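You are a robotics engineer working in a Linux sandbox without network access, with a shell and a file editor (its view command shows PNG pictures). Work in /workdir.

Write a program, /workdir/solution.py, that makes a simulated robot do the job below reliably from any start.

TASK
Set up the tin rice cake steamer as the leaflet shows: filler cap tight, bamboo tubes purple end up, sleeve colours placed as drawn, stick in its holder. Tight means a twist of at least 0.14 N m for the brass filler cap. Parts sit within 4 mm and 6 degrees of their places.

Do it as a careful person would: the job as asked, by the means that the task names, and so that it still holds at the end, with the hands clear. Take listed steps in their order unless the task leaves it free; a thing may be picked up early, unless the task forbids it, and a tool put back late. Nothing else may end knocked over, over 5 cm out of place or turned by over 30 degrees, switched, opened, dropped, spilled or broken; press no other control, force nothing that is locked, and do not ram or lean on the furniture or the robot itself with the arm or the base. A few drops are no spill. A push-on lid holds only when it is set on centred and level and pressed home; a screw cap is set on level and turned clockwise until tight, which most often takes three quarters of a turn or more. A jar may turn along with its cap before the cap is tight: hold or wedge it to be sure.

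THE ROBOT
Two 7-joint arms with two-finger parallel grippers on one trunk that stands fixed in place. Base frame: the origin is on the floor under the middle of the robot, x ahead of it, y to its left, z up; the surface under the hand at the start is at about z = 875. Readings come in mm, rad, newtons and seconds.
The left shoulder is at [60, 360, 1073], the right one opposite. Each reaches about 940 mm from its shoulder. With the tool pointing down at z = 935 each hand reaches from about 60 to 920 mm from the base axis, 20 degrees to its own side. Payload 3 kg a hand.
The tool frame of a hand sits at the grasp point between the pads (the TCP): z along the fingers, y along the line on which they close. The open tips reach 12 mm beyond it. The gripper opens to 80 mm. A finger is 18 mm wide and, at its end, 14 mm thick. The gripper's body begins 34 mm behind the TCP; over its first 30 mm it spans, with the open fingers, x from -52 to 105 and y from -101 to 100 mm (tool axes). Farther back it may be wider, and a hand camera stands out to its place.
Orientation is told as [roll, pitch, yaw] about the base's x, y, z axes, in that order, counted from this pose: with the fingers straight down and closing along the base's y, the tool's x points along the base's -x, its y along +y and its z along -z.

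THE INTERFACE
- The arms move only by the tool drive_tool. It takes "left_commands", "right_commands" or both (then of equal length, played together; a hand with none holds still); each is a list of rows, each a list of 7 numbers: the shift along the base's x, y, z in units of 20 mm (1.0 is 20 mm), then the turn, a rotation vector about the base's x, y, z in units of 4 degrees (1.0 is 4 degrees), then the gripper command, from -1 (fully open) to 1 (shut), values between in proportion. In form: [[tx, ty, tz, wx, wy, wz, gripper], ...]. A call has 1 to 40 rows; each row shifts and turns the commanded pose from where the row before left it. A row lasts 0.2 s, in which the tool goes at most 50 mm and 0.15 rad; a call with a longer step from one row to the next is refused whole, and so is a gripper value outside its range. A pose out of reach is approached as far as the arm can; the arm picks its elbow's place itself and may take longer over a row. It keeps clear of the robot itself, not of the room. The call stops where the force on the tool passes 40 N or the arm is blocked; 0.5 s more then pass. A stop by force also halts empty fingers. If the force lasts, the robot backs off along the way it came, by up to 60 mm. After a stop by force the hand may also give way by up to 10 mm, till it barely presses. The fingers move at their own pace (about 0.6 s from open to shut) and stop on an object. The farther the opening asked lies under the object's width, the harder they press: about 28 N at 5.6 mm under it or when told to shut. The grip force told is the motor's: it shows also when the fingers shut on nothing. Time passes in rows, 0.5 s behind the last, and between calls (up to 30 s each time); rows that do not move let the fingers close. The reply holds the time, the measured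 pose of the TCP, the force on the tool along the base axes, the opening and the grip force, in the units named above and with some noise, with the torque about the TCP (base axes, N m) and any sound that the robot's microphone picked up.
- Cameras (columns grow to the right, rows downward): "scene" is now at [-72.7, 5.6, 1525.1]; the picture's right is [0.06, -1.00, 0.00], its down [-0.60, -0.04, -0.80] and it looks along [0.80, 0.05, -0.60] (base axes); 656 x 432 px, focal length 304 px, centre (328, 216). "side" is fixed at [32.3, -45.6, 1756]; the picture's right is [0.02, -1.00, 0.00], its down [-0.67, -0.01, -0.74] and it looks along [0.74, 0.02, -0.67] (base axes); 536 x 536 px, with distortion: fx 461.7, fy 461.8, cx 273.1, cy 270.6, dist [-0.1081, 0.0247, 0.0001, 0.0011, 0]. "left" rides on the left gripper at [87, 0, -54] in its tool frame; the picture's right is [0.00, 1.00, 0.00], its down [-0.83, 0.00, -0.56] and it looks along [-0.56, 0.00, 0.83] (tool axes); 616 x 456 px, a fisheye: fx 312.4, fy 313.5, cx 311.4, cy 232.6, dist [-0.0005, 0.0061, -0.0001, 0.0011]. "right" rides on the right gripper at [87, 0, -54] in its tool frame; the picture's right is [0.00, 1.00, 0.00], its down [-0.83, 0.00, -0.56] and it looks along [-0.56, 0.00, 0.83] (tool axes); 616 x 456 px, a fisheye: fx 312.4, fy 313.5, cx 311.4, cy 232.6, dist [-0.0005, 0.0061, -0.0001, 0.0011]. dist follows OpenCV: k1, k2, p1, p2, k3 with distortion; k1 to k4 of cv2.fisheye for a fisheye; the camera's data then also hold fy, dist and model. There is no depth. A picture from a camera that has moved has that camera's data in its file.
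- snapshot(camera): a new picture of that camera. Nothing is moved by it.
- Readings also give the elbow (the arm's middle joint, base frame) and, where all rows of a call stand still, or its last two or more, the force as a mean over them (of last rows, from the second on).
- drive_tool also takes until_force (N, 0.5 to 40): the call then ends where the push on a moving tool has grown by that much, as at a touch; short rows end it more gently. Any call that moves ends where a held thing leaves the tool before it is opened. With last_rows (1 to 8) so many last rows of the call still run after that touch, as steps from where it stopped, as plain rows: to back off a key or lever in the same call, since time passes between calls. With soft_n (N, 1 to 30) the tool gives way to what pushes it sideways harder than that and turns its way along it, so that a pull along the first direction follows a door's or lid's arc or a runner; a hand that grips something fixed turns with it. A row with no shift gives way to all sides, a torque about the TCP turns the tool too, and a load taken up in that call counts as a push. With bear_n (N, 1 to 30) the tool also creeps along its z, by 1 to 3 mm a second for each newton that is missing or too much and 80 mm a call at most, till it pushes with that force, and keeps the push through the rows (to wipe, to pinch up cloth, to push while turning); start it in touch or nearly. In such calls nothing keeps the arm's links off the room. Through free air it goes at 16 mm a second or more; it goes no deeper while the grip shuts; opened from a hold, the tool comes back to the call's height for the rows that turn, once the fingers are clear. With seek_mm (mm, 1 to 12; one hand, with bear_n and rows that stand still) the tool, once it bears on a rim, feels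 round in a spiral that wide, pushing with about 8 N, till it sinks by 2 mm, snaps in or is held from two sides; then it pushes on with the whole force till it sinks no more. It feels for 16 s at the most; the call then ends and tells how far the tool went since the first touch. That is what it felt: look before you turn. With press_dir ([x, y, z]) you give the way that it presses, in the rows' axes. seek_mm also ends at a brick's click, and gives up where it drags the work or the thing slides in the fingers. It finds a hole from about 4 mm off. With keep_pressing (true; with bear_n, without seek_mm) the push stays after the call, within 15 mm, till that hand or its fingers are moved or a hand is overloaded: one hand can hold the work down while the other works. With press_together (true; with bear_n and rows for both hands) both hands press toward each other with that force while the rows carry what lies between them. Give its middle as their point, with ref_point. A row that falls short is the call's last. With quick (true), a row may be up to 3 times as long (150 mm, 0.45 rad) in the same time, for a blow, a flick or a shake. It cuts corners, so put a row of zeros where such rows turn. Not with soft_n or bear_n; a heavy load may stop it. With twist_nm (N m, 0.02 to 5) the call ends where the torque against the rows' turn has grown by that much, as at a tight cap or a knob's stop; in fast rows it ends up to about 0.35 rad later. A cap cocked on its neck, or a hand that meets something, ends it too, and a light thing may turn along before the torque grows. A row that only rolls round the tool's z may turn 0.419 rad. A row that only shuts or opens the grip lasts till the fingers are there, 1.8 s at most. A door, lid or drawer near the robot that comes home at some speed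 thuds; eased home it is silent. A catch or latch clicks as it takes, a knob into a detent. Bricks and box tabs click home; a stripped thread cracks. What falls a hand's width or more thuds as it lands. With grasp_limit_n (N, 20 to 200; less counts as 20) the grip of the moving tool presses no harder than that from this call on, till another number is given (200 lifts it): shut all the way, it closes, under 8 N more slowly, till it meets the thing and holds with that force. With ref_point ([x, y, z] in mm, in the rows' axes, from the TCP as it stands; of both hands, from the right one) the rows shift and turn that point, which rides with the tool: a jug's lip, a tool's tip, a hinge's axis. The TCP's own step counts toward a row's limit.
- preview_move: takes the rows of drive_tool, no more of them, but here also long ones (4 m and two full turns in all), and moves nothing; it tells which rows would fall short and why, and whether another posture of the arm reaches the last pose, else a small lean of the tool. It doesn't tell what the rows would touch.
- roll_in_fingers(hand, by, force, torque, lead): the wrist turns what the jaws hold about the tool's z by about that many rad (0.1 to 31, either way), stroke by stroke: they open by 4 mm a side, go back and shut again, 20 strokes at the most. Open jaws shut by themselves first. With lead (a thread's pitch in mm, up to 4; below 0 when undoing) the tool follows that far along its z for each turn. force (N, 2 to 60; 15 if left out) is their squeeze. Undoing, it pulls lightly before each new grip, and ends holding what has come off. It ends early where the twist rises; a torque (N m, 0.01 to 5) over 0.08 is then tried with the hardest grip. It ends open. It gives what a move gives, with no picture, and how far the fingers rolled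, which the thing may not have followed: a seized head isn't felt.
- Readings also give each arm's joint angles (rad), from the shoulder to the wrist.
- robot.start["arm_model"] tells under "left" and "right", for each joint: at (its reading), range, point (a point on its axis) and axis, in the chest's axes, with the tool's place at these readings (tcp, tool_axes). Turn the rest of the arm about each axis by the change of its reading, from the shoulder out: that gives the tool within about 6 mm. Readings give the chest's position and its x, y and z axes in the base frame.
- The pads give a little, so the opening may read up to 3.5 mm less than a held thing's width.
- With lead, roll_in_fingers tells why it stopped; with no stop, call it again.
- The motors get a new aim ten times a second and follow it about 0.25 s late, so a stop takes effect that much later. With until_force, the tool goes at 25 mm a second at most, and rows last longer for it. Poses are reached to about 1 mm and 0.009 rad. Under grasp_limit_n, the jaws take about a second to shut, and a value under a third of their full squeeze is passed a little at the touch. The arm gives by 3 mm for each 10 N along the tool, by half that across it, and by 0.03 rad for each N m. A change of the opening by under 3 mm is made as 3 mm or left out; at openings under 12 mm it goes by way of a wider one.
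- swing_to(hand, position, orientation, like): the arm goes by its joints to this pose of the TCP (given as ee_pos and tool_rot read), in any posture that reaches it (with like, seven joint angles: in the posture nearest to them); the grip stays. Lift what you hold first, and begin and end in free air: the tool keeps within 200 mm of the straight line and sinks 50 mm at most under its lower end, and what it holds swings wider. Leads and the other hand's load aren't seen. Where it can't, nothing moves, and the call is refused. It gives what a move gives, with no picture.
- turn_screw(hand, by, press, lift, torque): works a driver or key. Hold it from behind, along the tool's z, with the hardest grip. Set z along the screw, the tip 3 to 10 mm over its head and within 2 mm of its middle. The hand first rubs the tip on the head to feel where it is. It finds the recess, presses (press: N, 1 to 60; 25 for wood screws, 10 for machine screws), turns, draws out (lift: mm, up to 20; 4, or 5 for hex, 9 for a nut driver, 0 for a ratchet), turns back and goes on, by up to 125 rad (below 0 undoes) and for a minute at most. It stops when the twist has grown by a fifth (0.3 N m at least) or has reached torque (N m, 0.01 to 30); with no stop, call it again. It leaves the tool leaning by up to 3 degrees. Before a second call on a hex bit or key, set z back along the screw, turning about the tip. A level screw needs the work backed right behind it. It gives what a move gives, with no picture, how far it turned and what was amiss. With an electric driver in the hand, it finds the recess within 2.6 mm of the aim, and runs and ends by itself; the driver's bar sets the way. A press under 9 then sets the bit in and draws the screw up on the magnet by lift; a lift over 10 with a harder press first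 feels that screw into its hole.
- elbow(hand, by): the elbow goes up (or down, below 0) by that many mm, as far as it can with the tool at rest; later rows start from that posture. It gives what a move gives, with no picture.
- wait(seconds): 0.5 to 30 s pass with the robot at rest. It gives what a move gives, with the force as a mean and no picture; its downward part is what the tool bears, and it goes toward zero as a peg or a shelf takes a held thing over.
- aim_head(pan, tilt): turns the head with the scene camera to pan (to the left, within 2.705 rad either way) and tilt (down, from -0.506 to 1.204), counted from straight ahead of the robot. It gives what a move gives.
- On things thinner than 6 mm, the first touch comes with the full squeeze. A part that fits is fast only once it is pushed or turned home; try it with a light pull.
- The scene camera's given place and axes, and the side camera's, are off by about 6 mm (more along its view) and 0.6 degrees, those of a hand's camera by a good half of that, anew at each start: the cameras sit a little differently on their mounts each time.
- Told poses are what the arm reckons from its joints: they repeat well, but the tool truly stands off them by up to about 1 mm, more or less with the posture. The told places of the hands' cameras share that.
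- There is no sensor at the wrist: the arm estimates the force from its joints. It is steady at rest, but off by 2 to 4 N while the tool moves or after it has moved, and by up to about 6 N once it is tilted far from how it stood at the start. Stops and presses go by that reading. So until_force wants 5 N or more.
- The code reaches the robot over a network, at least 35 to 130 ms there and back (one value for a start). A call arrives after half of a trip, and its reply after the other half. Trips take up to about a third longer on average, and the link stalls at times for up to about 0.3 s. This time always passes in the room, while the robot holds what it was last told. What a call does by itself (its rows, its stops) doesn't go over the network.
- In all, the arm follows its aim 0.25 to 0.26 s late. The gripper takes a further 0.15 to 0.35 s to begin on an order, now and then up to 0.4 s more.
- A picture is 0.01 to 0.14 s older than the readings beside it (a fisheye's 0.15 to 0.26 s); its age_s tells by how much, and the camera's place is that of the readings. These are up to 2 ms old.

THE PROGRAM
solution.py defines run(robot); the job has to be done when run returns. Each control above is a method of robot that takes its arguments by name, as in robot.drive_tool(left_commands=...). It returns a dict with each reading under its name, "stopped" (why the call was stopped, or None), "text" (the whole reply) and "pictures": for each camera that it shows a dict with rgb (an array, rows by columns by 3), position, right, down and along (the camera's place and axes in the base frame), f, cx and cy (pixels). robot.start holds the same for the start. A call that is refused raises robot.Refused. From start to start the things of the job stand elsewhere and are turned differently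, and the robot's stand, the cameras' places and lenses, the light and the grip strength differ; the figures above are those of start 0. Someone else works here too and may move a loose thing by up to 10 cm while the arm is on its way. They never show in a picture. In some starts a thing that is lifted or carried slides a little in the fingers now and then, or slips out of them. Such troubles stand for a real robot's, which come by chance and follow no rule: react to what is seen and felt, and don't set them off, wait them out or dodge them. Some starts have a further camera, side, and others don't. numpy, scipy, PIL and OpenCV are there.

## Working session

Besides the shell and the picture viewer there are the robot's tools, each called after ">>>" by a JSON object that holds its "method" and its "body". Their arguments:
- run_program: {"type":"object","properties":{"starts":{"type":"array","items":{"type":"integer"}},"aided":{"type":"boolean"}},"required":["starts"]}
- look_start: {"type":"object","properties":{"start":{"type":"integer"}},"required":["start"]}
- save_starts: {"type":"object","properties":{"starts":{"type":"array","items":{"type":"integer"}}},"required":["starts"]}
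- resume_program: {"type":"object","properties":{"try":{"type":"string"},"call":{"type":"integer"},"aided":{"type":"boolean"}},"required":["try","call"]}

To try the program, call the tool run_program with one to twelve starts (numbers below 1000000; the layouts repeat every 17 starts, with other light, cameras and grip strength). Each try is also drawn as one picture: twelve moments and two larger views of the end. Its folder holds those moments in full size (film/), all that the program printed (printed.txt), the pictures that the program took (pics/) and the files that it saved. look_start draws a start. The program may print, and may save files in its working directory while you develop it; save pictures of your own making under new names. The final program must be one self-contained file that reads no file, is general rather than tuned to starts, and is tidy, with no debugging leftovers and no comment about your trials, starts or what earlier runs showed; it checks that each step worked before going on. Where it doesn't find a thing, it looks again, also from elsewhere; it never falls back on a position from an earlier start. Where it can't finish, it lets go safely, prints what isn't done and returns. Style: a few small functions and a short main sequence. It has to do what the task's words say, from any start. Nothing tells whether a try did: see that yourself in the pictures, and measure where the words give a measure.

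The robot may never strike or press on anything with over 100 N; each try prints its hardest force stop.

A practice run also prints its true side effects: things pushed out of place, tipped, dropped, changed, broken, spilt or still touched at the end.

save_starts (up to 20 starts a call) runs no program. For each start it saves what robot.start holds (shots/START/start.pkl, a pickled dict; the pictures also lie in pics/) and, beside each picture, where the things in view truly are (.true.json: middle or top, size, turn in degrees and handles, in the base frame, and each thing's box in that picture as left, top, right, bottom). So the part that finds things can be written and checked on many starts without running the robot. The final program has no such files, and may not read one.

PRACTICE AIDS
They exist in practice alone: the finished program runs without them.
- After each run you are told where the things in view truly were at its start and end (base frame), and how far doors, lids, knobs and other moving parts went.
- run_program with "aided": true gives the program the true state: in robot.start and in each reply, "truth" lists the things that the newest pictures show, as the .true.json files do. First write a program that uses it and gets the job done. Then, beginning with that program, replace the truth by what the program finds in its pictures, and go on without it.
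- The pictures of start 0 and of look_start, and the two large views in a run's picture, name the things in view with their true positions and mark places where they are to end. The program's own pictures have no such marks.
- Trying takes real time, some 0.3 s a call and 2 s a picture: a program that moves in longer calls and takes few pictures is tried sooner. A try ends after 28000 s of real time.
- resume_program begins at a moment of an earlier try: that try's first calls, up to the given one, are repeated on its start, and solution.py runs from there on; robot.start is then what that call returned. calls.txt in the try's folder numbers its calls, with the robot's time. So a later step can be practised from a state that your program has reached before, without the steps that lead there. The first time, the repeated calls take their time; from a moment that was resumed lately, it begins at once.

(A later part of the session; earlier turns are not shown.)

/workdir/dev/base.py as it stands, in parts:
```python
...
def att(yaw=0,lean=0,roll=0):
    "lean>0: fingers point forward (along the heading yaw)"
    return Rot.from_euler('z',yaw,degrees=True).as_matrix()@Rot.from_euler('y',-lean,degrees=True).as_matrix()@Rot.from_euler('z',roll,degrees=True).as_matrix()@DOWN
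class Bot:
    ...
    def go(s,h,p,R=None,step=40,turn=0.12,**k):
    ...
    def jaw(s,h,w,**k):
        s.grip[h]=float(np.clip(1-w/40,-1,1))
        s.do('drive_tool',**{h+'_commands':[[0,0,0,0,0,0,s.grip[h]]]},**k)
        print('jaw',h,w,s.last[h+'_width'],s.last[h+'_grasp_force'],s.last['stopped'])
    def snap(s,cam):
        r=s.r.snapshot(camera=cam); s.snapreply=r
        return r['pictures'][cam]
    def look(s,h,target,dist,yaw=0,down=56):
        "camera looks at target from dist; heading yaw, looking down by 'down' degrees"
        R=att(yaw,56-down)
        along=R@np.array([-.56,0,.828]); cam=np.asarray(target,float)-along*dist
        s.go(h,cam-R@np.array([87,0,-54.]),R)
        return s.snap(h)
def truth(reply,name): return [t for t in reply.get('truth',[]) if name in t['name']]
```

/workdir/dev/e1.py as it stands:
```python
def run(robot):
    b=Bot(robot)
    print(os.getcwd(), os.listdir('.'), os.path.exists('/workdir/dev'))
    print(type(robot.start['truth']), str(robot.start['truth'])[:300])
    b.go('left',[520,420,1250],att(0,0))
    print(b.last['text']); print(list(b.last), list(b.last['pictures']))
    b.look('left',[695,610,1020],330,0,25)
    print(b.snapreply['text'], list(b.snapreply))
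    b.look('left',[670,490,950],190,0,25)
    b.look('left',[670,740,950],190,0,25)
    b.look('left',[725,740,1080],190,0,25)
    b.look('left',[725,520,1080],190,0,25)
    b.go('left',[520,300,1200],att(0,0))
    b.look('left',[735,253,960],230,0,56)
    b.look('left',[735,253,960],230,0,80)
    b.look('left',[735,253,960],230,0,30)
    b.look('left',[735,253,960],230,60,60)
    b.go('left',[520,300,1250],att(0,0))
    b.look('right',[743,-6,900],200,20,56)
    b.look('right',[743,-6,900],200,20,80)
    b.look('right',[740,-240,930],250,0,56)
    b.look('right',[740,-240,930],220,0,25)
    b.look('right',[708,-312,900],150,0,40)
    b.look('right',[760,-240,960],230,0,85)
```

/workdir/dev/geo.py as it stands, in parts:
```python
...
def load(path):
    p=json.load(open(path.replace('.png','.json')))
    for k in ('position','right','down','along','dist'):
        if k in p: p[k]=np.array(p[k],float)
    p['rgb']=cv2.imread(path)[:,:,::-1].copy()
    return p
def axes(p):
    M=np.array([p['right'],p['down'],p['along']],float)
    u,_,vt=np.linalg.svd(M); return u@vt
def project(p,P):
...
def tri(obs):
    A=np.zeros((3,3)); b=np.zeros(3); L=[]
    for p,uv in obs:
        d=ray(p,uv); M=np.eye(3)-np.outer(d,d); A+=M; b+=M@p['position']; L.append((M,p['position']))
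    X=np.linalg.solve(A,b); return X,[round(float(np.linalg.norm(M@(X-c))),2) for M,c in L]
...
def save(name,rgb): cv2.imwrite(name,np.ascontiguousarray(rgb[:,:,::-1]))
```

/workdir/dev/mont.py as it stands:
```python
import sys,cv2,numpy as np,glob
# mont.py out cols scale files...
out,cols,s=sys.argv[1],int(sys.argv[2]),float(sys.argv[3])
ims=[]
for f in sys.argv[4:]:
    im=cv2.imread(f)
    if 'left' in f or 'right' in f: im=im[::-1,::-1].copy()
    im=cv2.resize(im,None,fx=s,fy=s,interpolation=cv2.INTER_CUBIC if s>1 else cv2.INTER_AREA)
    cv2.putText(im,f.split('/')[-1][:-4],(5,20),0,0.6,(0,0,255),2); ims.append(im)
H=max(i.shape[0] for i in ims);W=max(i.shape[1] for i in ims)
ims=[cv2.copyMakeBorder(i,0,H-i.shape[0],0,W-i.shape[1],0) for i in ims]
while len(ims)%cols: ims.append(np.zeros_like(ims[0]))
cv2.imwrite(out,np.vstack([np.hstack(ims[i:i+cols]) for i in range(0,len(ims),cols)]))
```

View /workdir/tmp/a.png

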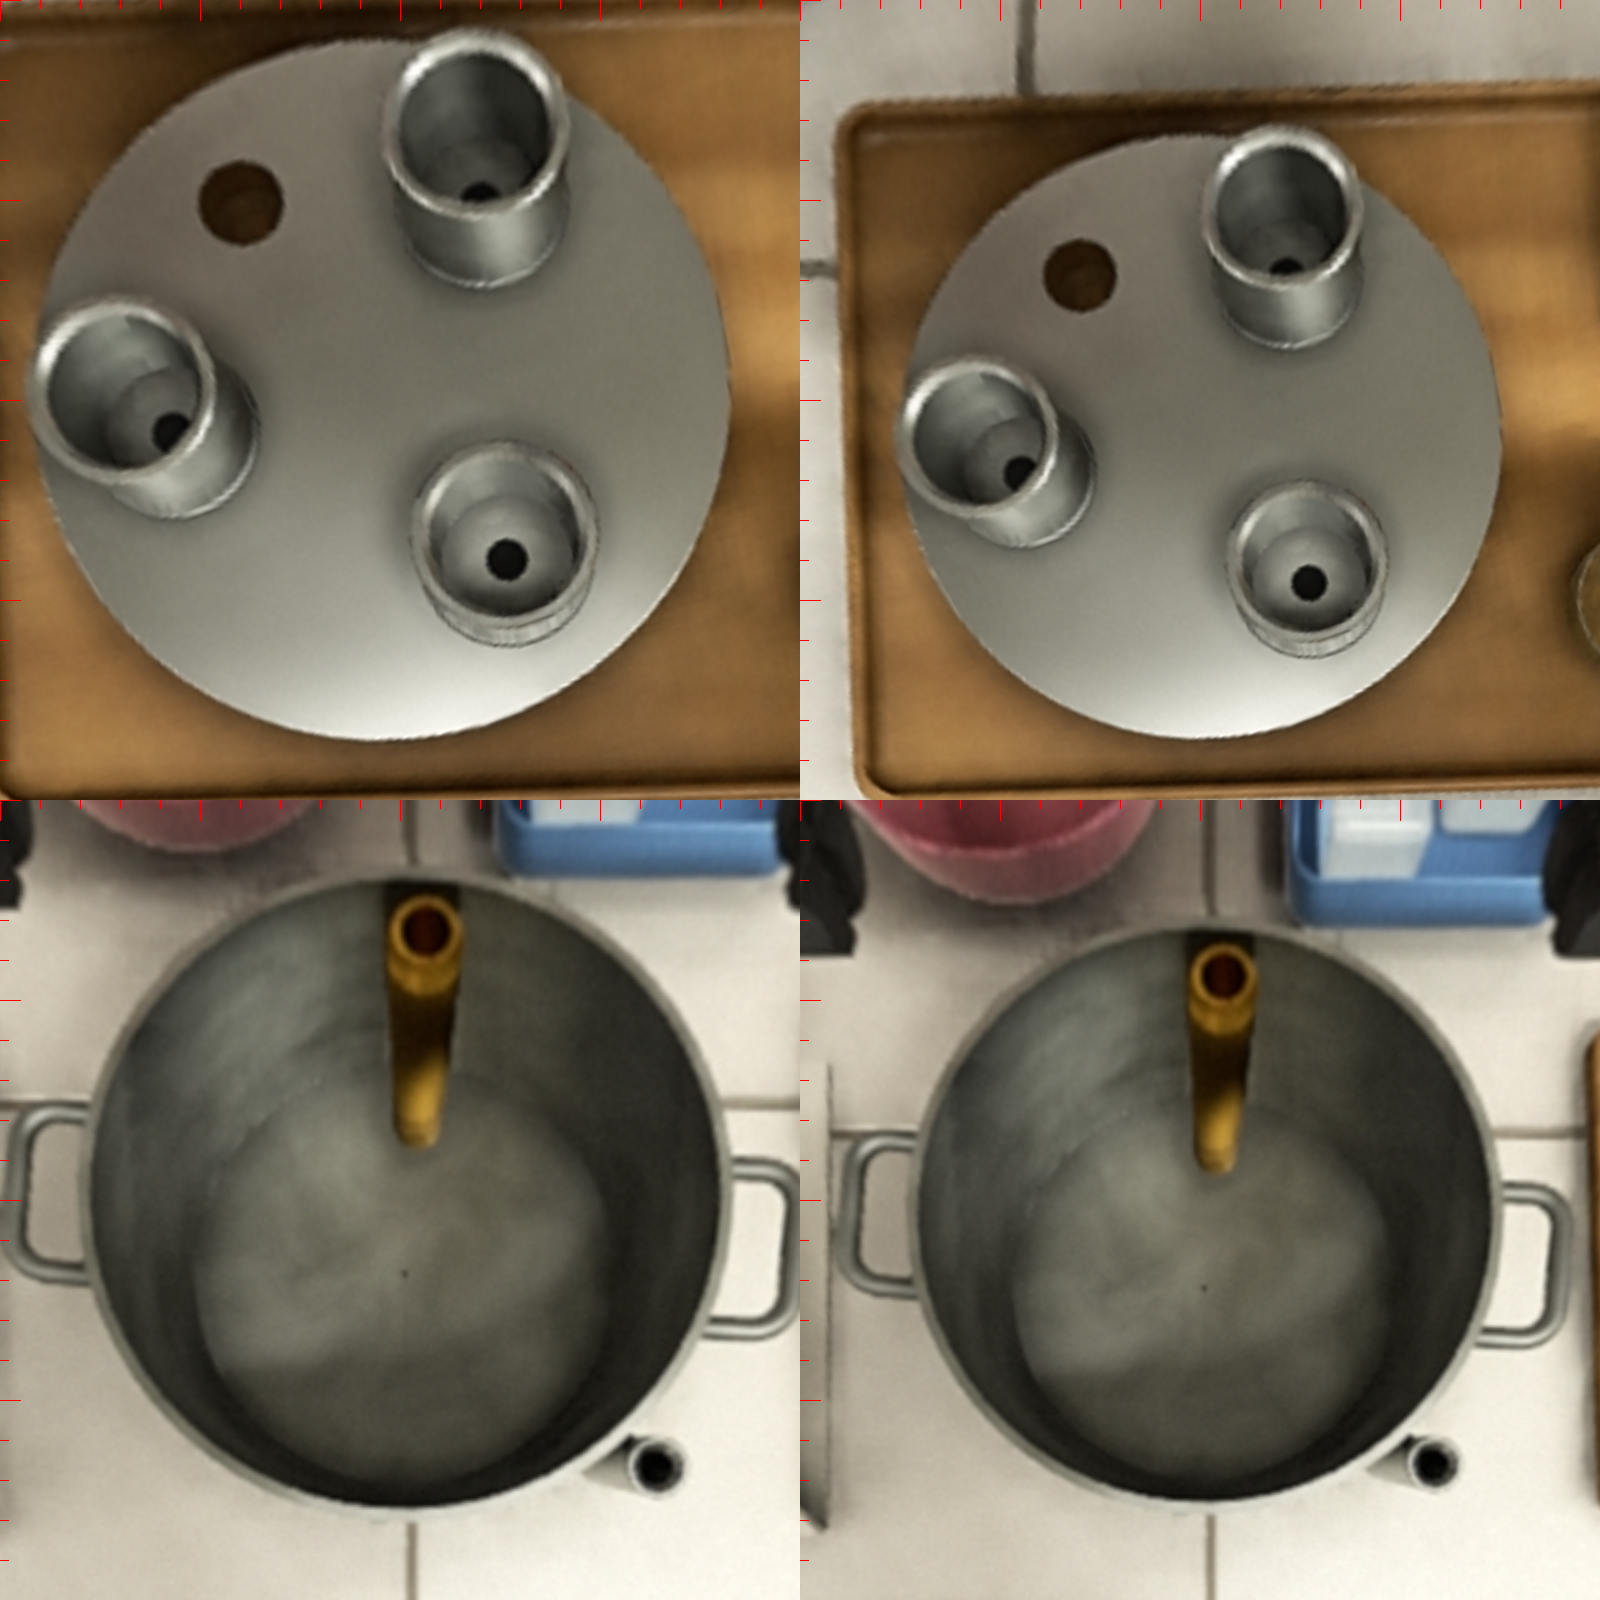

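```bash
cd /workdir; cat > dev/meas.py <<'EOF'
import sys; sys.path.insert(0,'/workdir/dev')
from geo import *
from scipy.spatial.transform import Rotation as Rot
from scipy.ndimage import map_coordinates, gaussian_filter
from scipy.optimize import least_squares
def corrected(p,m):
    A=axes(p); q=dict(p); q['position']=p['position']+m[:3]@A
    B=Rot.from_rotvec(np.radians(m[3:])).as_matrix()@A
    q['right'],q['down'],q['along']=B; return q
def circ(c,r,n=48,a0=0,a1=360):
    a=np.radians(np.linspace(a0,a1,n,endpoint=False))
    return np.array(c)+r*np.stack([np.cos(a),np.sin(a),0*a],1), np.stack([np.cos(a),np.sin(a),0*a],1)
def edges(p,P,N,w,pol):
    "search along N (3D, mm) +-w mm; pol +1: brighter outward, 0 any colour"
    s=np.linspace(-w,w,41); uv=project(p,P[:,None]+s[None,:,None]*N[:,None])
    if 'sm' not in p: p['sm']=gaussian_filter(p['rgb'].astype(float),(0.6,0.6,0))
    I=np.stack([map_coordinates(p['sm'][...,k],[uv[...,1],uv[...,0]],order=3,mode='nearest',prefilter=False) for k in range(3)],-1)
    g=np.gradient(I,axis=1)/(s[1]-s[0])
    g=np.linalg.norm(g,axis=2) if pol==0 else np.maximum(pol*g.mean(2),0)
    k=np.argmax(g,1); i=np.arange(len(P)); ok=(k>0)&(k<40); k=np.clip(k,1,39)
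    a,b,c=g[i,k-1],g[i,k],g[i,k+1]; d=s[k]+(s[1]-s[0])*0.5*(a-c)/(a-2*b+c-1e-9)
    q=project(p,P+d[:,None]*N); T=np.cross(N,[0,0,1]); t=project(p,P+0.1*T)-project(p,P); n=np.stack([t[:,1],-t[:,0]],1); n/=np.linalg.norm(n,axis=1)[:,None]
    ok&=(b>6)&(q[:,0]>3)&(q[:,0]<612)&(q[:,1]>3)&(q[:,1]<452)
    return q,n,ok
def fit(pics,model,x0,widths=(5,4,3,2,1.5,1.5),m0=np.zeros(6),mw=1.):
    keys=list(x0); x=np.r_[m0,[x0[k] for k in keys]]
    for p in pics: p['sm']=gaussian_filter(p['rgb'].astype(float),(0.5,0.5,0))
    for w in widths:
        cs=model(dict(zip(keys,x[6:])))
        E=[[edges(corrected(p,x[:6]),P,N,w,pol) for (P,N),pol in cs] for p in pics]
        def res(y):
            cs=model(dict(zip(keys,y[6:]))); out=[mw*(y[:6]-m0)/[3,3,3,.3,.3,.3]]
            for p,e in zip(pics,E):
                c=corrected(p,y[:6])
                for ((P,N),pol),(q,n,ok) in zip(cs,e): out.append((((project(c,P)-q)*n).sum(1))[ok])
            return np.concatenate(out)
        r=least_squares(res,x,loss='cauchy',f_scale=0.5*w/1.5); x=r.x
    print('median res',np.median(abs(r.fun)).round(2),len(r.fun),'mount',x[:6].round(2)); X=dict(zip(keys,x[6:].round(2).tolist())); print(X)
    return X,x[:6]
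def draw(pics,model,X,m,s=3,half=110):
    out=[]
    for p in pics:
        c=corrected(p,m); cs=model(X); uv0=project(c,np.vstack([P for (P,N),_ in cs])).mean(0).astype(int)
        im=cv2.copyMakeBorder(p['rgb'],half,half,half,half,0)[uv0[1]:uv0[1]+2*half,uv0[0]:uv0[0]+2*half]
        im=cv2.resize(im,None,fx=s,fy=s,interpolation=cv2.INTER_CUBIC)
        for (P,N),_ in cs:
            for q in (project(c,P)-uv0+half+0.5)*s-0.5: cv2.circle(im,tuple(np.round(q).astype(int)),1,(0,255,0),-1)
        out.append(im[::-1,::-1])
    return out
EOF
cat > tmp/m1.py <<'EOF'
from meas import *
P='runs/003_start0/pics/'
pics=[load(P+f'{n:03d}_left.png') for n in (0,16,19,21,24)]
for pt,nm in (([(463,203),(1392,194),(468,913),(1488,938)],'pipe'),([(614,464),(1525,472),(638,1106),(1322,1220)],'holder')):
    print(nm,tri([(p,(615-(u%924)/1.5,455-(v%684)/1.5)) for p,(u,v) in zip(pics[1:],pt)]))
def model(X):
    return [(circ([X['x'],X['y'],X['zi']],X['ri'],72),1),
            (circ([X['px'],X['py'],X['pz']],X['pr'],24),1),
            (circ([X['hx'],X['hy'],X['hz']],X['hr'],24),1)]
X,m=fit(pics,model,dict(x=735,y=252,zi=976,ri=78,px=792,py=248,pz=995,pr=5,hx=665,hy=187,hz=965,hr=5.5))
save('tmp/a.png',np.hstack(draw(pics[1:],model,X,m,2,130)))
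EOF
PYTHONPATH=dev python3 tmp/m1.py
```

```text
Traceback (most recent call last):
  File "/workdir/tmp/m1.py", line 1, in <module>
    from meas import *
  File "/workdir/dev/meas.py", line 2, in <module>
    from geo import *
  File "/workdir/dev/geo.py", line 1, in <module>
    import numpy as np, cv2, json, pickle
ModuleNotFoundError: No module named 'cv2'
```

```bash
cd /workdir; echo $PYTHONPATH; cat > dev/py <<'EOF'
#!/bin/bash
PYTHONPATH=/workdir/dev:/workdir:$PYTHONPATH exec python3 "$@"
EOF
chmod +x dev/py; dev/py tmp/m1.py
```

```text
pipe (array([791.17977523, 246.48230308, 995.43178526]), [0.85, 0.46, 0.77, 0.5])
holder (array([667.41767056, 181.79873809, 958.79039599]), [1.33, 1.56, 1.04, 0.88])
median res 0.23 527 mount [-0.08  2.12  2.4  -0.58 -0.3   0.02]
{'x': 735.48, 'y': 251.95, 'zi': 981.37, 'ri': 76.76, 'px': 789.95, 'py': 247.23, 'pz': 996.41, 'pr': 5.52, 'hx': 667.67, 'hy': 182.85, 'hz': 958.48, 'hr': 5.47}
```

```bash
cd /workdir; cat > dev/e2.py <<'EOF'
def run(robot):
    b=Bot(robot)
    B=np.array(truth(robot.start,'boiler')[0]['centre']); L=np.array(truth(robot.start,'lid')[0]['centre'])
    for yaw,down in ((0,65),(-60,65),(-120,60),(60,65),(120,60),(0,25)):
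        b.look('left',[B[0],B[1],975],190 if down>30 else 220,yaw,down)
    b.go('left',[600,100,1120],att(0,0))
    for yaw,down in ((0,65),(-60,65),(60,60),(0,20)):
        b.look('left',[L[0],L[1],900],180 if down>30 else 200,yaw,down)
    b.go('left',[560,100,1150],att(0,0))
    b.go('right',[450,-300,1150],att(0,0))
    b.go('left',[520,60,1150],att(0,0))
    b.look('right',[520,60,1190],300,90,10)
    b.go('left',[520,60,1150],att(90,0))
    b.snap('right')
    b.look('right',[520,60,1160],200,90,5)
    for w in (50,30,0):
        b.jaw('left',w); b.snap('right')
    b.jaw('left',80)
    b.go('left',[520,60,1150],att(45,0))
    b.snap('right')
EOF
cat dev/base.py dev/e2.py > solution.py
```

```text
(no output)
```

>>> {"method": "run_program", "body": {"starts": [5], "aided": true}}

```text
start 5: the program ran to its end; ended at 37 s after 39 calls; force stops 0; side effects: none; picture: runs/004_start5/film.png
truly, at the start (base frame, mm): tin steamer boiler middle [696.0, 241.0, 935.0], turned -87.0 degrees; tin nozzle lid middle [698.0, -4.0, 898.0], turned -59.0 degrees; bamboo tube middle [741.0, -159.0, 956.0], turned -94.0 degrees; cloth grip sleeve middle [635.0, -187.0, 916.0], turned -94.0 degrees; bamboo tube middle [737.0, -215.0, 956.0], turned -94.0 degrees; cloth grip sleeve middle [630.0, -251.0, 916.0], turned -94.0 degrees; bamboo tube middle [732.0, -271.0, 956.0], turned -94.0 degrees; cloth grip sleeve middle [640.0, -123.0, 916.0], turned -94.0 degrees; push stick middle [727.0, -317.0, 969.0], turned -94.0 degrees; brass filler cap middle [629.0, -305.0, 897.0], turned -94.0 degrees; steamer parts tray middle [689.0, -122.0, 892.0], turned -94.0 degrees; ice block middle [861.0, 188.0, 896.0], turned 180.0 degrees; ice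 block middle [885.0, 140.0, 896.0], turned 180.0 degrees; ice tub middle [885.0, 165.0, 890.0], turned 180.0 degrees; melamine bowl middle [885.0, 325.0, 903.0], turned 180.0 degrees; ice block middle [909.0, 188.0, 896.0], turned 180.0 degrees
truly, at the end (base frame, mm): tin steamer boiler middle [696.0, 241.0, 935.0], turned -87.0 degrees; tin nozzle lid middle [698.0, -4.0, 898.0], turned -59.0 degrees; bamboo tube middle [741.0, -159.0, 956.0], turned -94.0 degrees; cloth grip sleeve middle [635.0, -187.0, 916.0], turned -94.0 degrees; bamboo tube middle [737.0, -215.0, 956.0], turned -94.0 degrees; cloth grip sleeve middle [630.0, -251.0, 916.0], turned -94.0 degrees; bamboo tube middle [732.0, -271.0, 956.0], turned -94.0 degrees; cloth grip sleeve middle [640.0, -123.0, 916.0], turned -94.0 degrees; push stick middle [727.0, -317.0, 969.0], turned -94.0 degrees; brass filler cap middle [629.0, -305.0, 897.0], turned -94.0 degrees; steamer parts tray middle [689.0, -122.0, 892.0], turned -94.0 degrees; ice block middle [861.0, 188.0, 896.0], turned 180.0 degrees
go left [ 693.   241.  1080.1] err [-0.4  0.4  0.9] [-0.11 -0.    0.13] F [2.8, -0.5, 0.9] w 80.0 None t 1.4
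go left [ 694.5  243.6 1080.1] err [ 0.3 -0.4 -0.6] [ 0.09 -0.28 -0.32] F [0.5, 0.4, -0.9] w 80.0 None t 4.0
go left [ 702.1  251.5 1079.4] err [-0.8 -0.9 -0.1] [ 0.27  0.11 -0.25] F [0.3, 1.8, -0.3] w 80.0 None t 6.6
go left [ 694.5  238.4 1080.1] err [ 1.2  3.4 -0.9] [ 0.95  1.5  42.37] F [1.8, 1.8, 1.0] w 80.0 None t 11.9
go left [ 702.1  230.5 1079.4] err [ 0.4 -1.1  0.4] [-0.02  0.25  0.08] F [3.0, 2.9, -0.3] w 80.0 None t 13.3
go left [ 599.   241.  1066.2] err [85.  -9.4 11. ] [-30.13  17.5   95.51] F [2.3, 1.2, -0.3] w 80.0 None t 14.9
go left [ 600  100 1120] err [ 84.1 131.6 -42.7] [-3.48 -5.25 99.69] F [2.0, 1.2, -0.4] w 80.0 None t 16.0
go left [699.2  -4.  996. ] err [-15.2 235.6  81.3] [  4.36 -11.85  99.86] F [2.0, 1.3, -0.4] w 80.0 None t 16.9
go left [698.6  -5.1 996. ] err [-14.5 236.8  81.3] [ -2.68 -15.48 159.53] F [2.1, 1.2, -0.4] w 80.0 None t 17.9
go left [694.4 -10.2 995.8] err [-10.5 240.2  80.5] [ 3.66 -6.35 39.92] F [3.6, 1.4, 0.1] w 80.0 None t 18.8
go left [612.2  -4.  975.6] err [ 70.1 231.2  99.4] [-34.31  20.66  94.04] F [2.8, 0.0, 0.0] w 80.0 None t 19.8
go left [ 560  100 1150] err [122.3 127.  -75. ] [-3.56 -5.61 99.27] F [2.8, -0.2, -0.2] w 80.0 None t 20.7
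go right [ 450 -300 1150] err [ 0.1  0.  -0.7] [ 0.11 -0.06 -0.11] F [1.4, 0.2, -0.3] w 80.0 None t 22.0
go left [ 520   60 1150] err [162.5 167.4 -75. ] [-3.56 -5.61 99.27] F [3.0, -0.2, -1.6] w 80.0 None t 22.8
go right [ 520.  -136.1 1266.8] err [ 1.  -0.7  0.8] [-0.1  -0.48  0.21] F [-1.6, -1.6, 0.0] w 80.0 None t 26.5
go left [ 520   60 1150] err [ 0.1  0.3 -0.2] [ 0.11 -0.23  0.01] F [1.9, 0.5, 0.8] w 80.0 None t 28.7
go right [ 520.   -42.5 1210.8] err [-0.6  0.2 -0.1] [-0.01  0.4   0.27] F [-2.6, -0.3, 1.1] w 80.0 None t 30.0
jaw left 50 49.9 0.1 None
jaw left 30 30.0 0.1 None
jaw left 0 0.0 30.8 None
jaw left 80 80.0 0.1 None
go left [ 520   60 1150] err [1.7 0.3 0. ] [ 0.08  1.11 25.81] F [8.7, 1.2, 2.3] w 80.0 None t 37.2
```

```bash
cd /workdir; P=runs/004_start5/pics; ls $P | grep png | tr '\n' ' '; F=($(ls $P/*right.png)); python3 dev/mont.py tmp/a.png 3 1.0 ${F[@]:1:6}
```

```text
000_left.png 000_right.png 000_scene.png 000_side.png 002_left.png 004_left.png 007_left.png 010_left.png 012_left.png 014_left.png 017_left.png 020_left.png 022_left.png 024_left.png 030_right.png 033_right.png 035_right.png 037_right.png 039_right.png 042_right.png 045_right.png 
```

View /workdir/tmp/a.png

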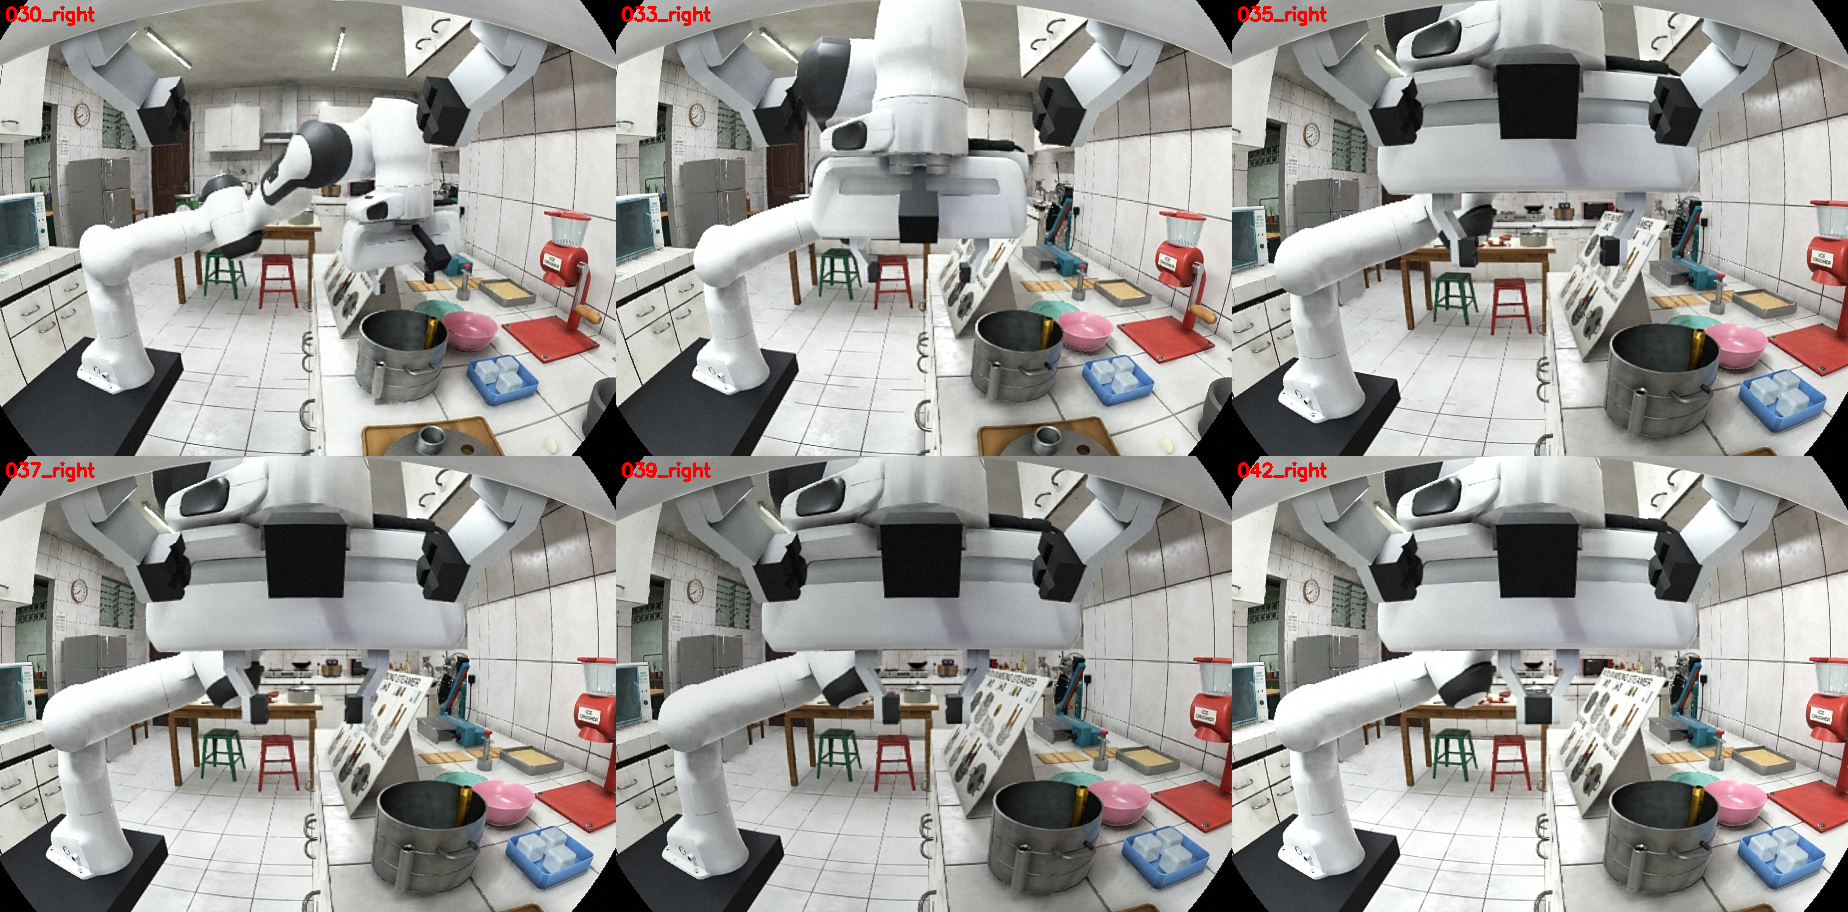

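```bash
cd /workdir; cat > tmp/m1.py <<'EOF'
from meas import *
P='runs/004_start5/pics/'
pics=[load(P+f'{n:03d}_left.png') for n in (0,2,4,7,10,12,14)]
def model(X):
    return [(circ([X['x'],X['y'],X['zi']],X['ri'],72),1),
            (circ([X['px'],X['py'],X['pz']],X['pr'],24),1),
            (circ([X['hx'],X['hy'],X['hz']],X['hr'],24),1)]
X,m=fit(pics,model,dict(x=696,y=241,zi=981,ri=76.8,px=751,py=244,pz=995,pr=5,hx=638,hy=163,hz=958,hr=5.5))
def pol(X):
    p=np.array([X['px']-X['x'],X['py']-X['y']]);h=np.array([X['hx']-X['x'],X['hy']-X['y']])
    a=np.degrees(np.arctan2(p[1],p[0])); print('pipe',np.linalg.norm(p),a,'holder',np.linalg.norm(h),np.degrees(np.arctan2(h[1],h[0]))-a)
pol(X)
pol({'x': 735.48, 'y': 251.95, 'zi': 981.37, 'ri': 76.76, 'px': 789.95, 'py': 247.23, 'pz': 996.41, 'pr': 5.52, 'hx': 667.67, 'hy': 182.85, 'hz': 958.48, 'hr': 5.47})
save('tmp/a.png',np.hstack(draw(pics[1:4],model,X,m,2,160)))
P='runs/003_start0/pics/'
pics=[load(P+f'{n:03d}_right.png') for n in (0,28,30,32)]
def model(X):
    c=np.array([X['x'],X['y'],0]); 
    def at(r,a,z): return c+[r*np.cos(np.radians(X['a']+a)),r*np.sin(np.radians(X['a']+a)),z]
    return [(circ(at(0,0,X['z']),X['r'],72),0),(circ(at(X['hd'],0,X['z']),X['hr'],24),1)]+[(circ(at(X['sd'],a,X['sz']),X['sr'],24),1) for a in (60,180,-60)]
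X,m=fit(pics,model,dict(x=743,y=-3,z=893,r=83,a=37,hd=55,hr=10,sd=50,sz=914,sr=16.5))
save('tmp/b.png',np.hstack(draw(pics[1:3],model,X,m,3,160)))
EOF
dev/py tmp/m1.py
```

```text
median res 0.27 789 mount [-4.38  1.71  2.04  0.45 -0.02  0.18]
{'x': 696.76, 'y': 240.76, 'zi': 978.09, 'ri': 76.9, 'px': 751.66, 'py': 243.27, 'pz': 992.53, 'pr': 5.87, 'hx': 638.48, 'hy': 164.3, 'hz': 957.63, 'hr': 6.59}
pipe 54.95734800734109 2.617710923915795 holder 96.13890991684893 -129.9333976422256
pipe 54.67411910584388 -4.9524918506635025 holder 96.8142866523325 -129.50766906943292
median res 0.24 445 mount [-2.42 -6.09 -0.74 -0.2  -0.03 -0.19]
{'x': 735.26, 'y': -7.45, 'z': 897.1, 'r': 82.43, 'a': 36.45, 'hd': 55.13, 'hr': 9.94, 'sd': 49.68, 'sz': 917.5, 'sr': 16.3}
```

View /workdir/tmp/b.png

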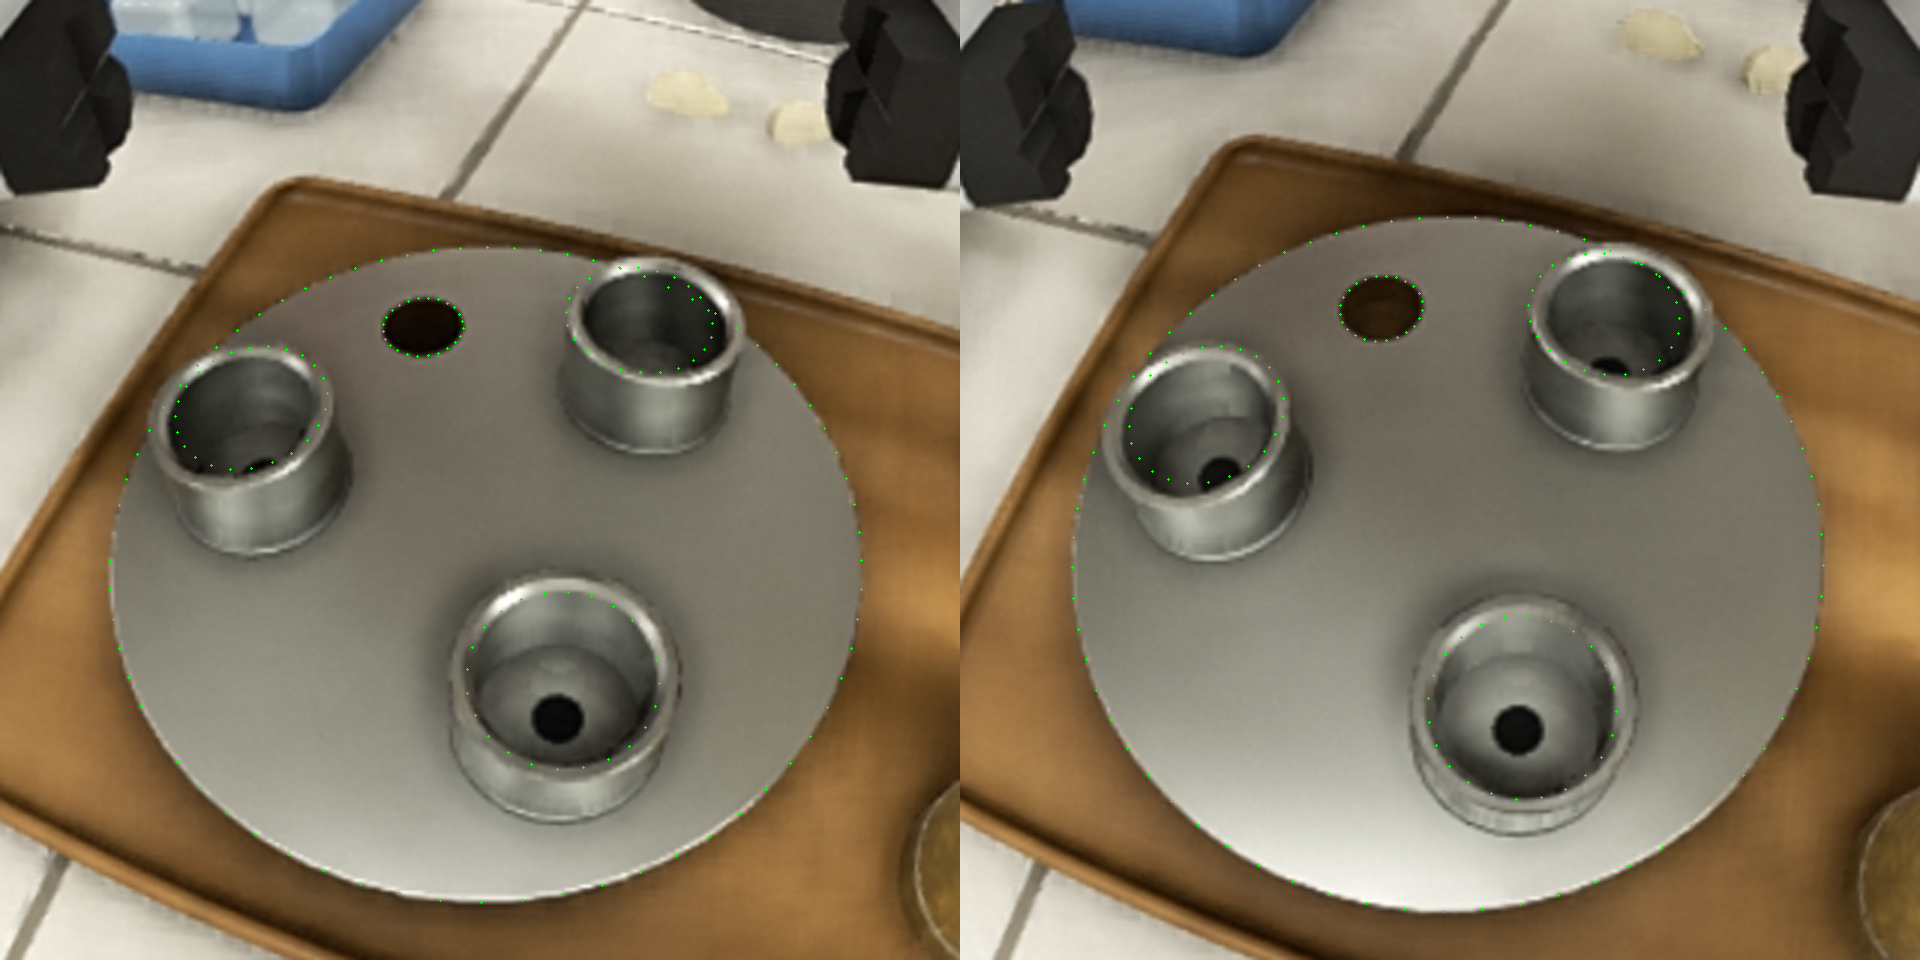

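```bash
cd /workdir; cat > tmp/m1.py <<'EOF'
from meas import *
P='runs/003_start0/pics/'
pics=[load(P+f'{n:03d}_right.png') for n in (0,28,30,32)]
def model(X):
    c=np.array([743,-6,0]); 
    def at(r,a,z): return c+[r*np.cos(np.radians(X['a']+a)),r*np.sin(np.radians(X['a']+a)),z]
    S=[(X['sd'],X['sa']),(X['sd2'],180),(X['sd'],-X['sa'])]
    return [(circ(at(0,0,X['z']),83,72),0),(circ(at(X['hd'],0,X['z']),X['hr'],24),1)]+[(circ(at(d,a,X['sz']),X['sr'],24),1) for d,a in S]+[(circ(at(d,a,X['dz']),X['dr'],12),1) for d,a in S]
X,m=fit(pics,model,dict(z=891,a=37,hd=55,hr=10,sd=50,sa=65,sd2=50,sz=914,sr=16.5,dz=891,dr=5),m0=np.array([-2,1,0,0,0,0.]))
save('tmp/b.png',np.hstack(draw(pics[1:3],model,X,m,3,140)))
EOF
dev/py tmp/m1.py
```

```text
median res 0.31 607 mount [-4.17  3.08 -0.93 -0.45 -0.16 -0.24]
{'z': 899.91, 'a': 36.41, 'hd': 55.59, 'hr': 10.01, 'sd': 49.88, 'sa': 65.43, 'sd2': 50.52, 'sz': 923.09, 'sr': 15.96, 'dz': 901.55, 'dr': 4.84}
```

View /workdir/tmp/b.png

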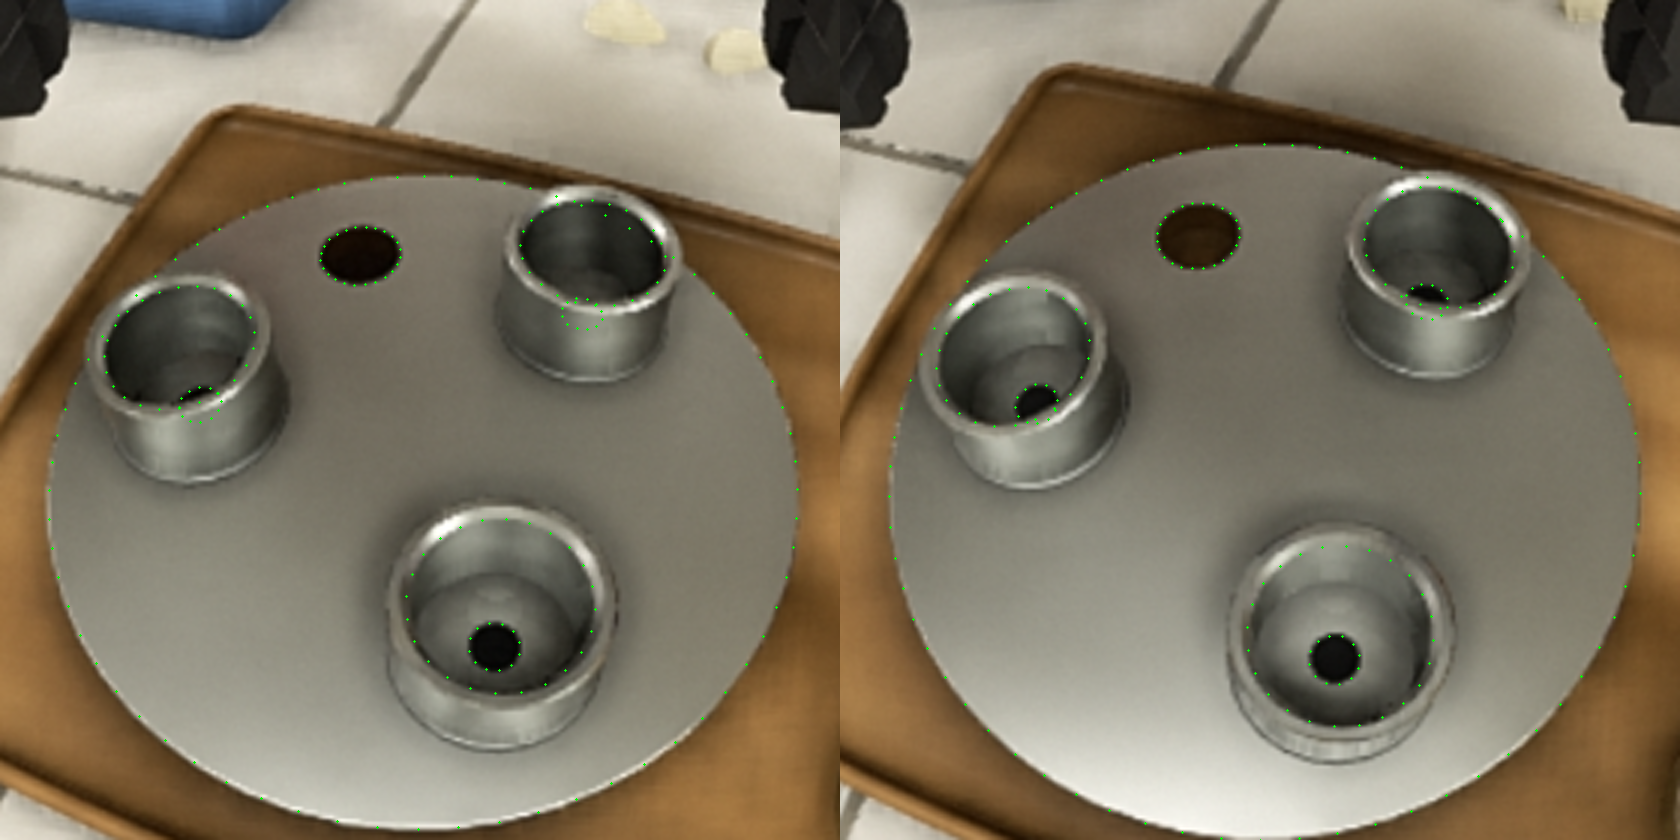

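```bash
cd /workdir
cat > dev/base.py <<'EOF'
import numpy as np, cv2, json, pickle, os, time
from scipy.spatial.transform import Rotation as Rot
DOWN=np.diag([-1.,1.,-1.])
def att(yaw=0,lean=0,spin=0):
    return Rot.from_euler('ZYZ',[yaw,-lean,spin],degrees=True).as_matrix()@DOWN
def pol(r,a): return np.array([r*np.cos(np.radians(a)),r*np.sin(np.radians(a)),0])
class Hand:
    def __init__(s,robot,h,a=None):
        s.r=robot; s.h=h; s.last=robot.start; s.grip=-1.; s.a=np.zeros(3) if a is None else np.array(a,float)
    @property
    def pos(s): return np.array(s.last[s.h+'_ee_pos'],float)
    @property
    def rot(s): return Rot.from_euler('xyz',s.last[s.h+'_tool_rot']).as_matrix()@DOWN
    def say(s,tag):
        L=s.last;h=s.h
        print(f"{tag} {h} {s.pos} F{L[h+'_ft_force']} T{L[h+'_wrist_torque']} w{L[h+'_width']} g{L[h+'_grasp_force']} t{L['clock']}",L['stopped'] or '',{k:v for k,v in L.items() if 'sound' in k or 'heard' in k} or '')
    def drive(s,rows,**k):
        s.last=s.r.drive_tool(**{s.h+'_commands':[[*map(float,r),s.grip] for r in rows]},**k); return s.last
    def go(s,p,a=None,step=35,turn=7,hold=0,**k):
        a=s.a if a is None else np.r_[a,0,0][:3].astype(float)
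        p=np.asarray(p,float); d=p-s.pos
        n=max(1,int(np.ceil(max(np.linalg.norm(d)/step,np.abs(a-s.a).sum()/turn))))
        Rs=[s.rot]+[att(*(s.a+(a-s.a)*(i+1)/n)) for i in range(n)]
        rows=[[*(d/n/20),*(Rot.from_matrix(B@A.T).as_rotvec(degrees=True)/4)] for A,B in zip(Rs,Rs[1:])]+[[0]*6]*hold
        for i in range(0,len(rows),40):
            s.drive(rows[i:i+40],**k)
            if s.last['stopped']: break
        s.a=a
        s.say(f"go err{(s.pos-p).round(1)} {Rot.from_matrix(s.rot@att(*a).T).as_rotvec(degrees=True).round(2)}")
        return s.last
    def by(s,d,**k): return s.go(s.pos+d,**k)
    def jaw(s,w,**k):
        s.grip=float(np.clip(1-w/40,-1,1)); s.drive([[0]*6],**k); s.say(f'jaw {w}')
    def snap(s,cam=None):
        cam=cam or s.h
        s.shot=s.r.snapshot(camera=cam); return s.shot['pictures'][cam]
    def look(s,target,dist,yaw=0,down=56):
        R=att(yaw,56-down)
        cam=np.asarray(target,float)-R@np.array([-.56,0,.828])*dist
        s.go(cam-R@np.array([87,0,-54.]),(yaw,56-down))
        return s.snap()
def truth(reply,name): return sorted([t for t in reply.get('truth',[]) if name in t['name']],key=lambda t:-t['centre'][1])
def tell(reply,*names):
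    for n in names:
        for t in truth(reply,n): print('   TRUE',t['name'],t['centre'],t['yaw'],t['tilt'],t['foot_top_z'])
EOF
cat > dev/e3.py <<'EOF'
def run(robot):
    L=Hand(robot,'left'); R=Hand(robot,'right')
    b=truth(robot.start,'boiler')[0]; l=truth(robot.start,'lid')[0]
    B=np.array(b['centre'])*[1,1,0]; C=np.array(l['centre'])*[1,1,0]; by=b['yaw']+90; ly=l['yaw']+90
    R.go([500,-380,1200],(0,0))
    p=B+[0,0,1090]
    L.go(p,(0,0))
    for i in range(2): L.drive([[0]*6]); L.say('zero')
    for i in range(3): L.go(p)
    L.snap()
    for yaw in (60,-60,-120): L.go(p,(yaw,0),hold=1); L.snap()
    L.go(C+[-10,10,1040],(-60,0)); L.snap()
    L.go(C+[-10,10,1010],(0,0)); L.snap()
    L.go(C+[-10,10,1010],(60,0)); L.snap()
    S=C+pol(50,ly+65)
    L.jaw(60)
    L.go(S+[0,0,960],(ly-25,10)); L.go(S+[0,0,960]); L.snap()
    L.go(S+[0,0,908],step=10); L.go(S+[0,0,908]); L.snap()
    L.jaw(0); L.snap(); tell(L.shot,'lid')
    L.by([0,0,30],step=10); L.snap(); tell(L.shot,'lid')
    L.last=robot.wait(seconds=1); L.say('wait')
    L.go(S+[0,0,1060],step=20); L.snap(); tell(L.shot,'lid')
    T=B+pol(50,by+65)
    L.go(T+[-20,-110,1120],(by-25,10)); L.snap(); tell(L.shot,'lid')
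    R.look(B+[0,0,990],330,50,8); tell(R.shot,'lid','boiler')
    L.go(T+[0,0,1040]); L.go(T+[0,0,1025]); L.go(T+[0,0,1025]); L.snap(); R.snap(); tell(R.shot,'lid','boiler')
    L.go(T+[0,0,985],step=4,until_force=6); print(L.last['text']); L.snap(); R.snap(); tell(R.shot,'lid','boiler')
    L.jaw(60); L.by([0,0,80]); L.snap(); R.snap(); tell(R.shot,'lid','boiler')
EOF
cat dev/base.py dev/e3.py > solution.py
```

```text
(no output)
```

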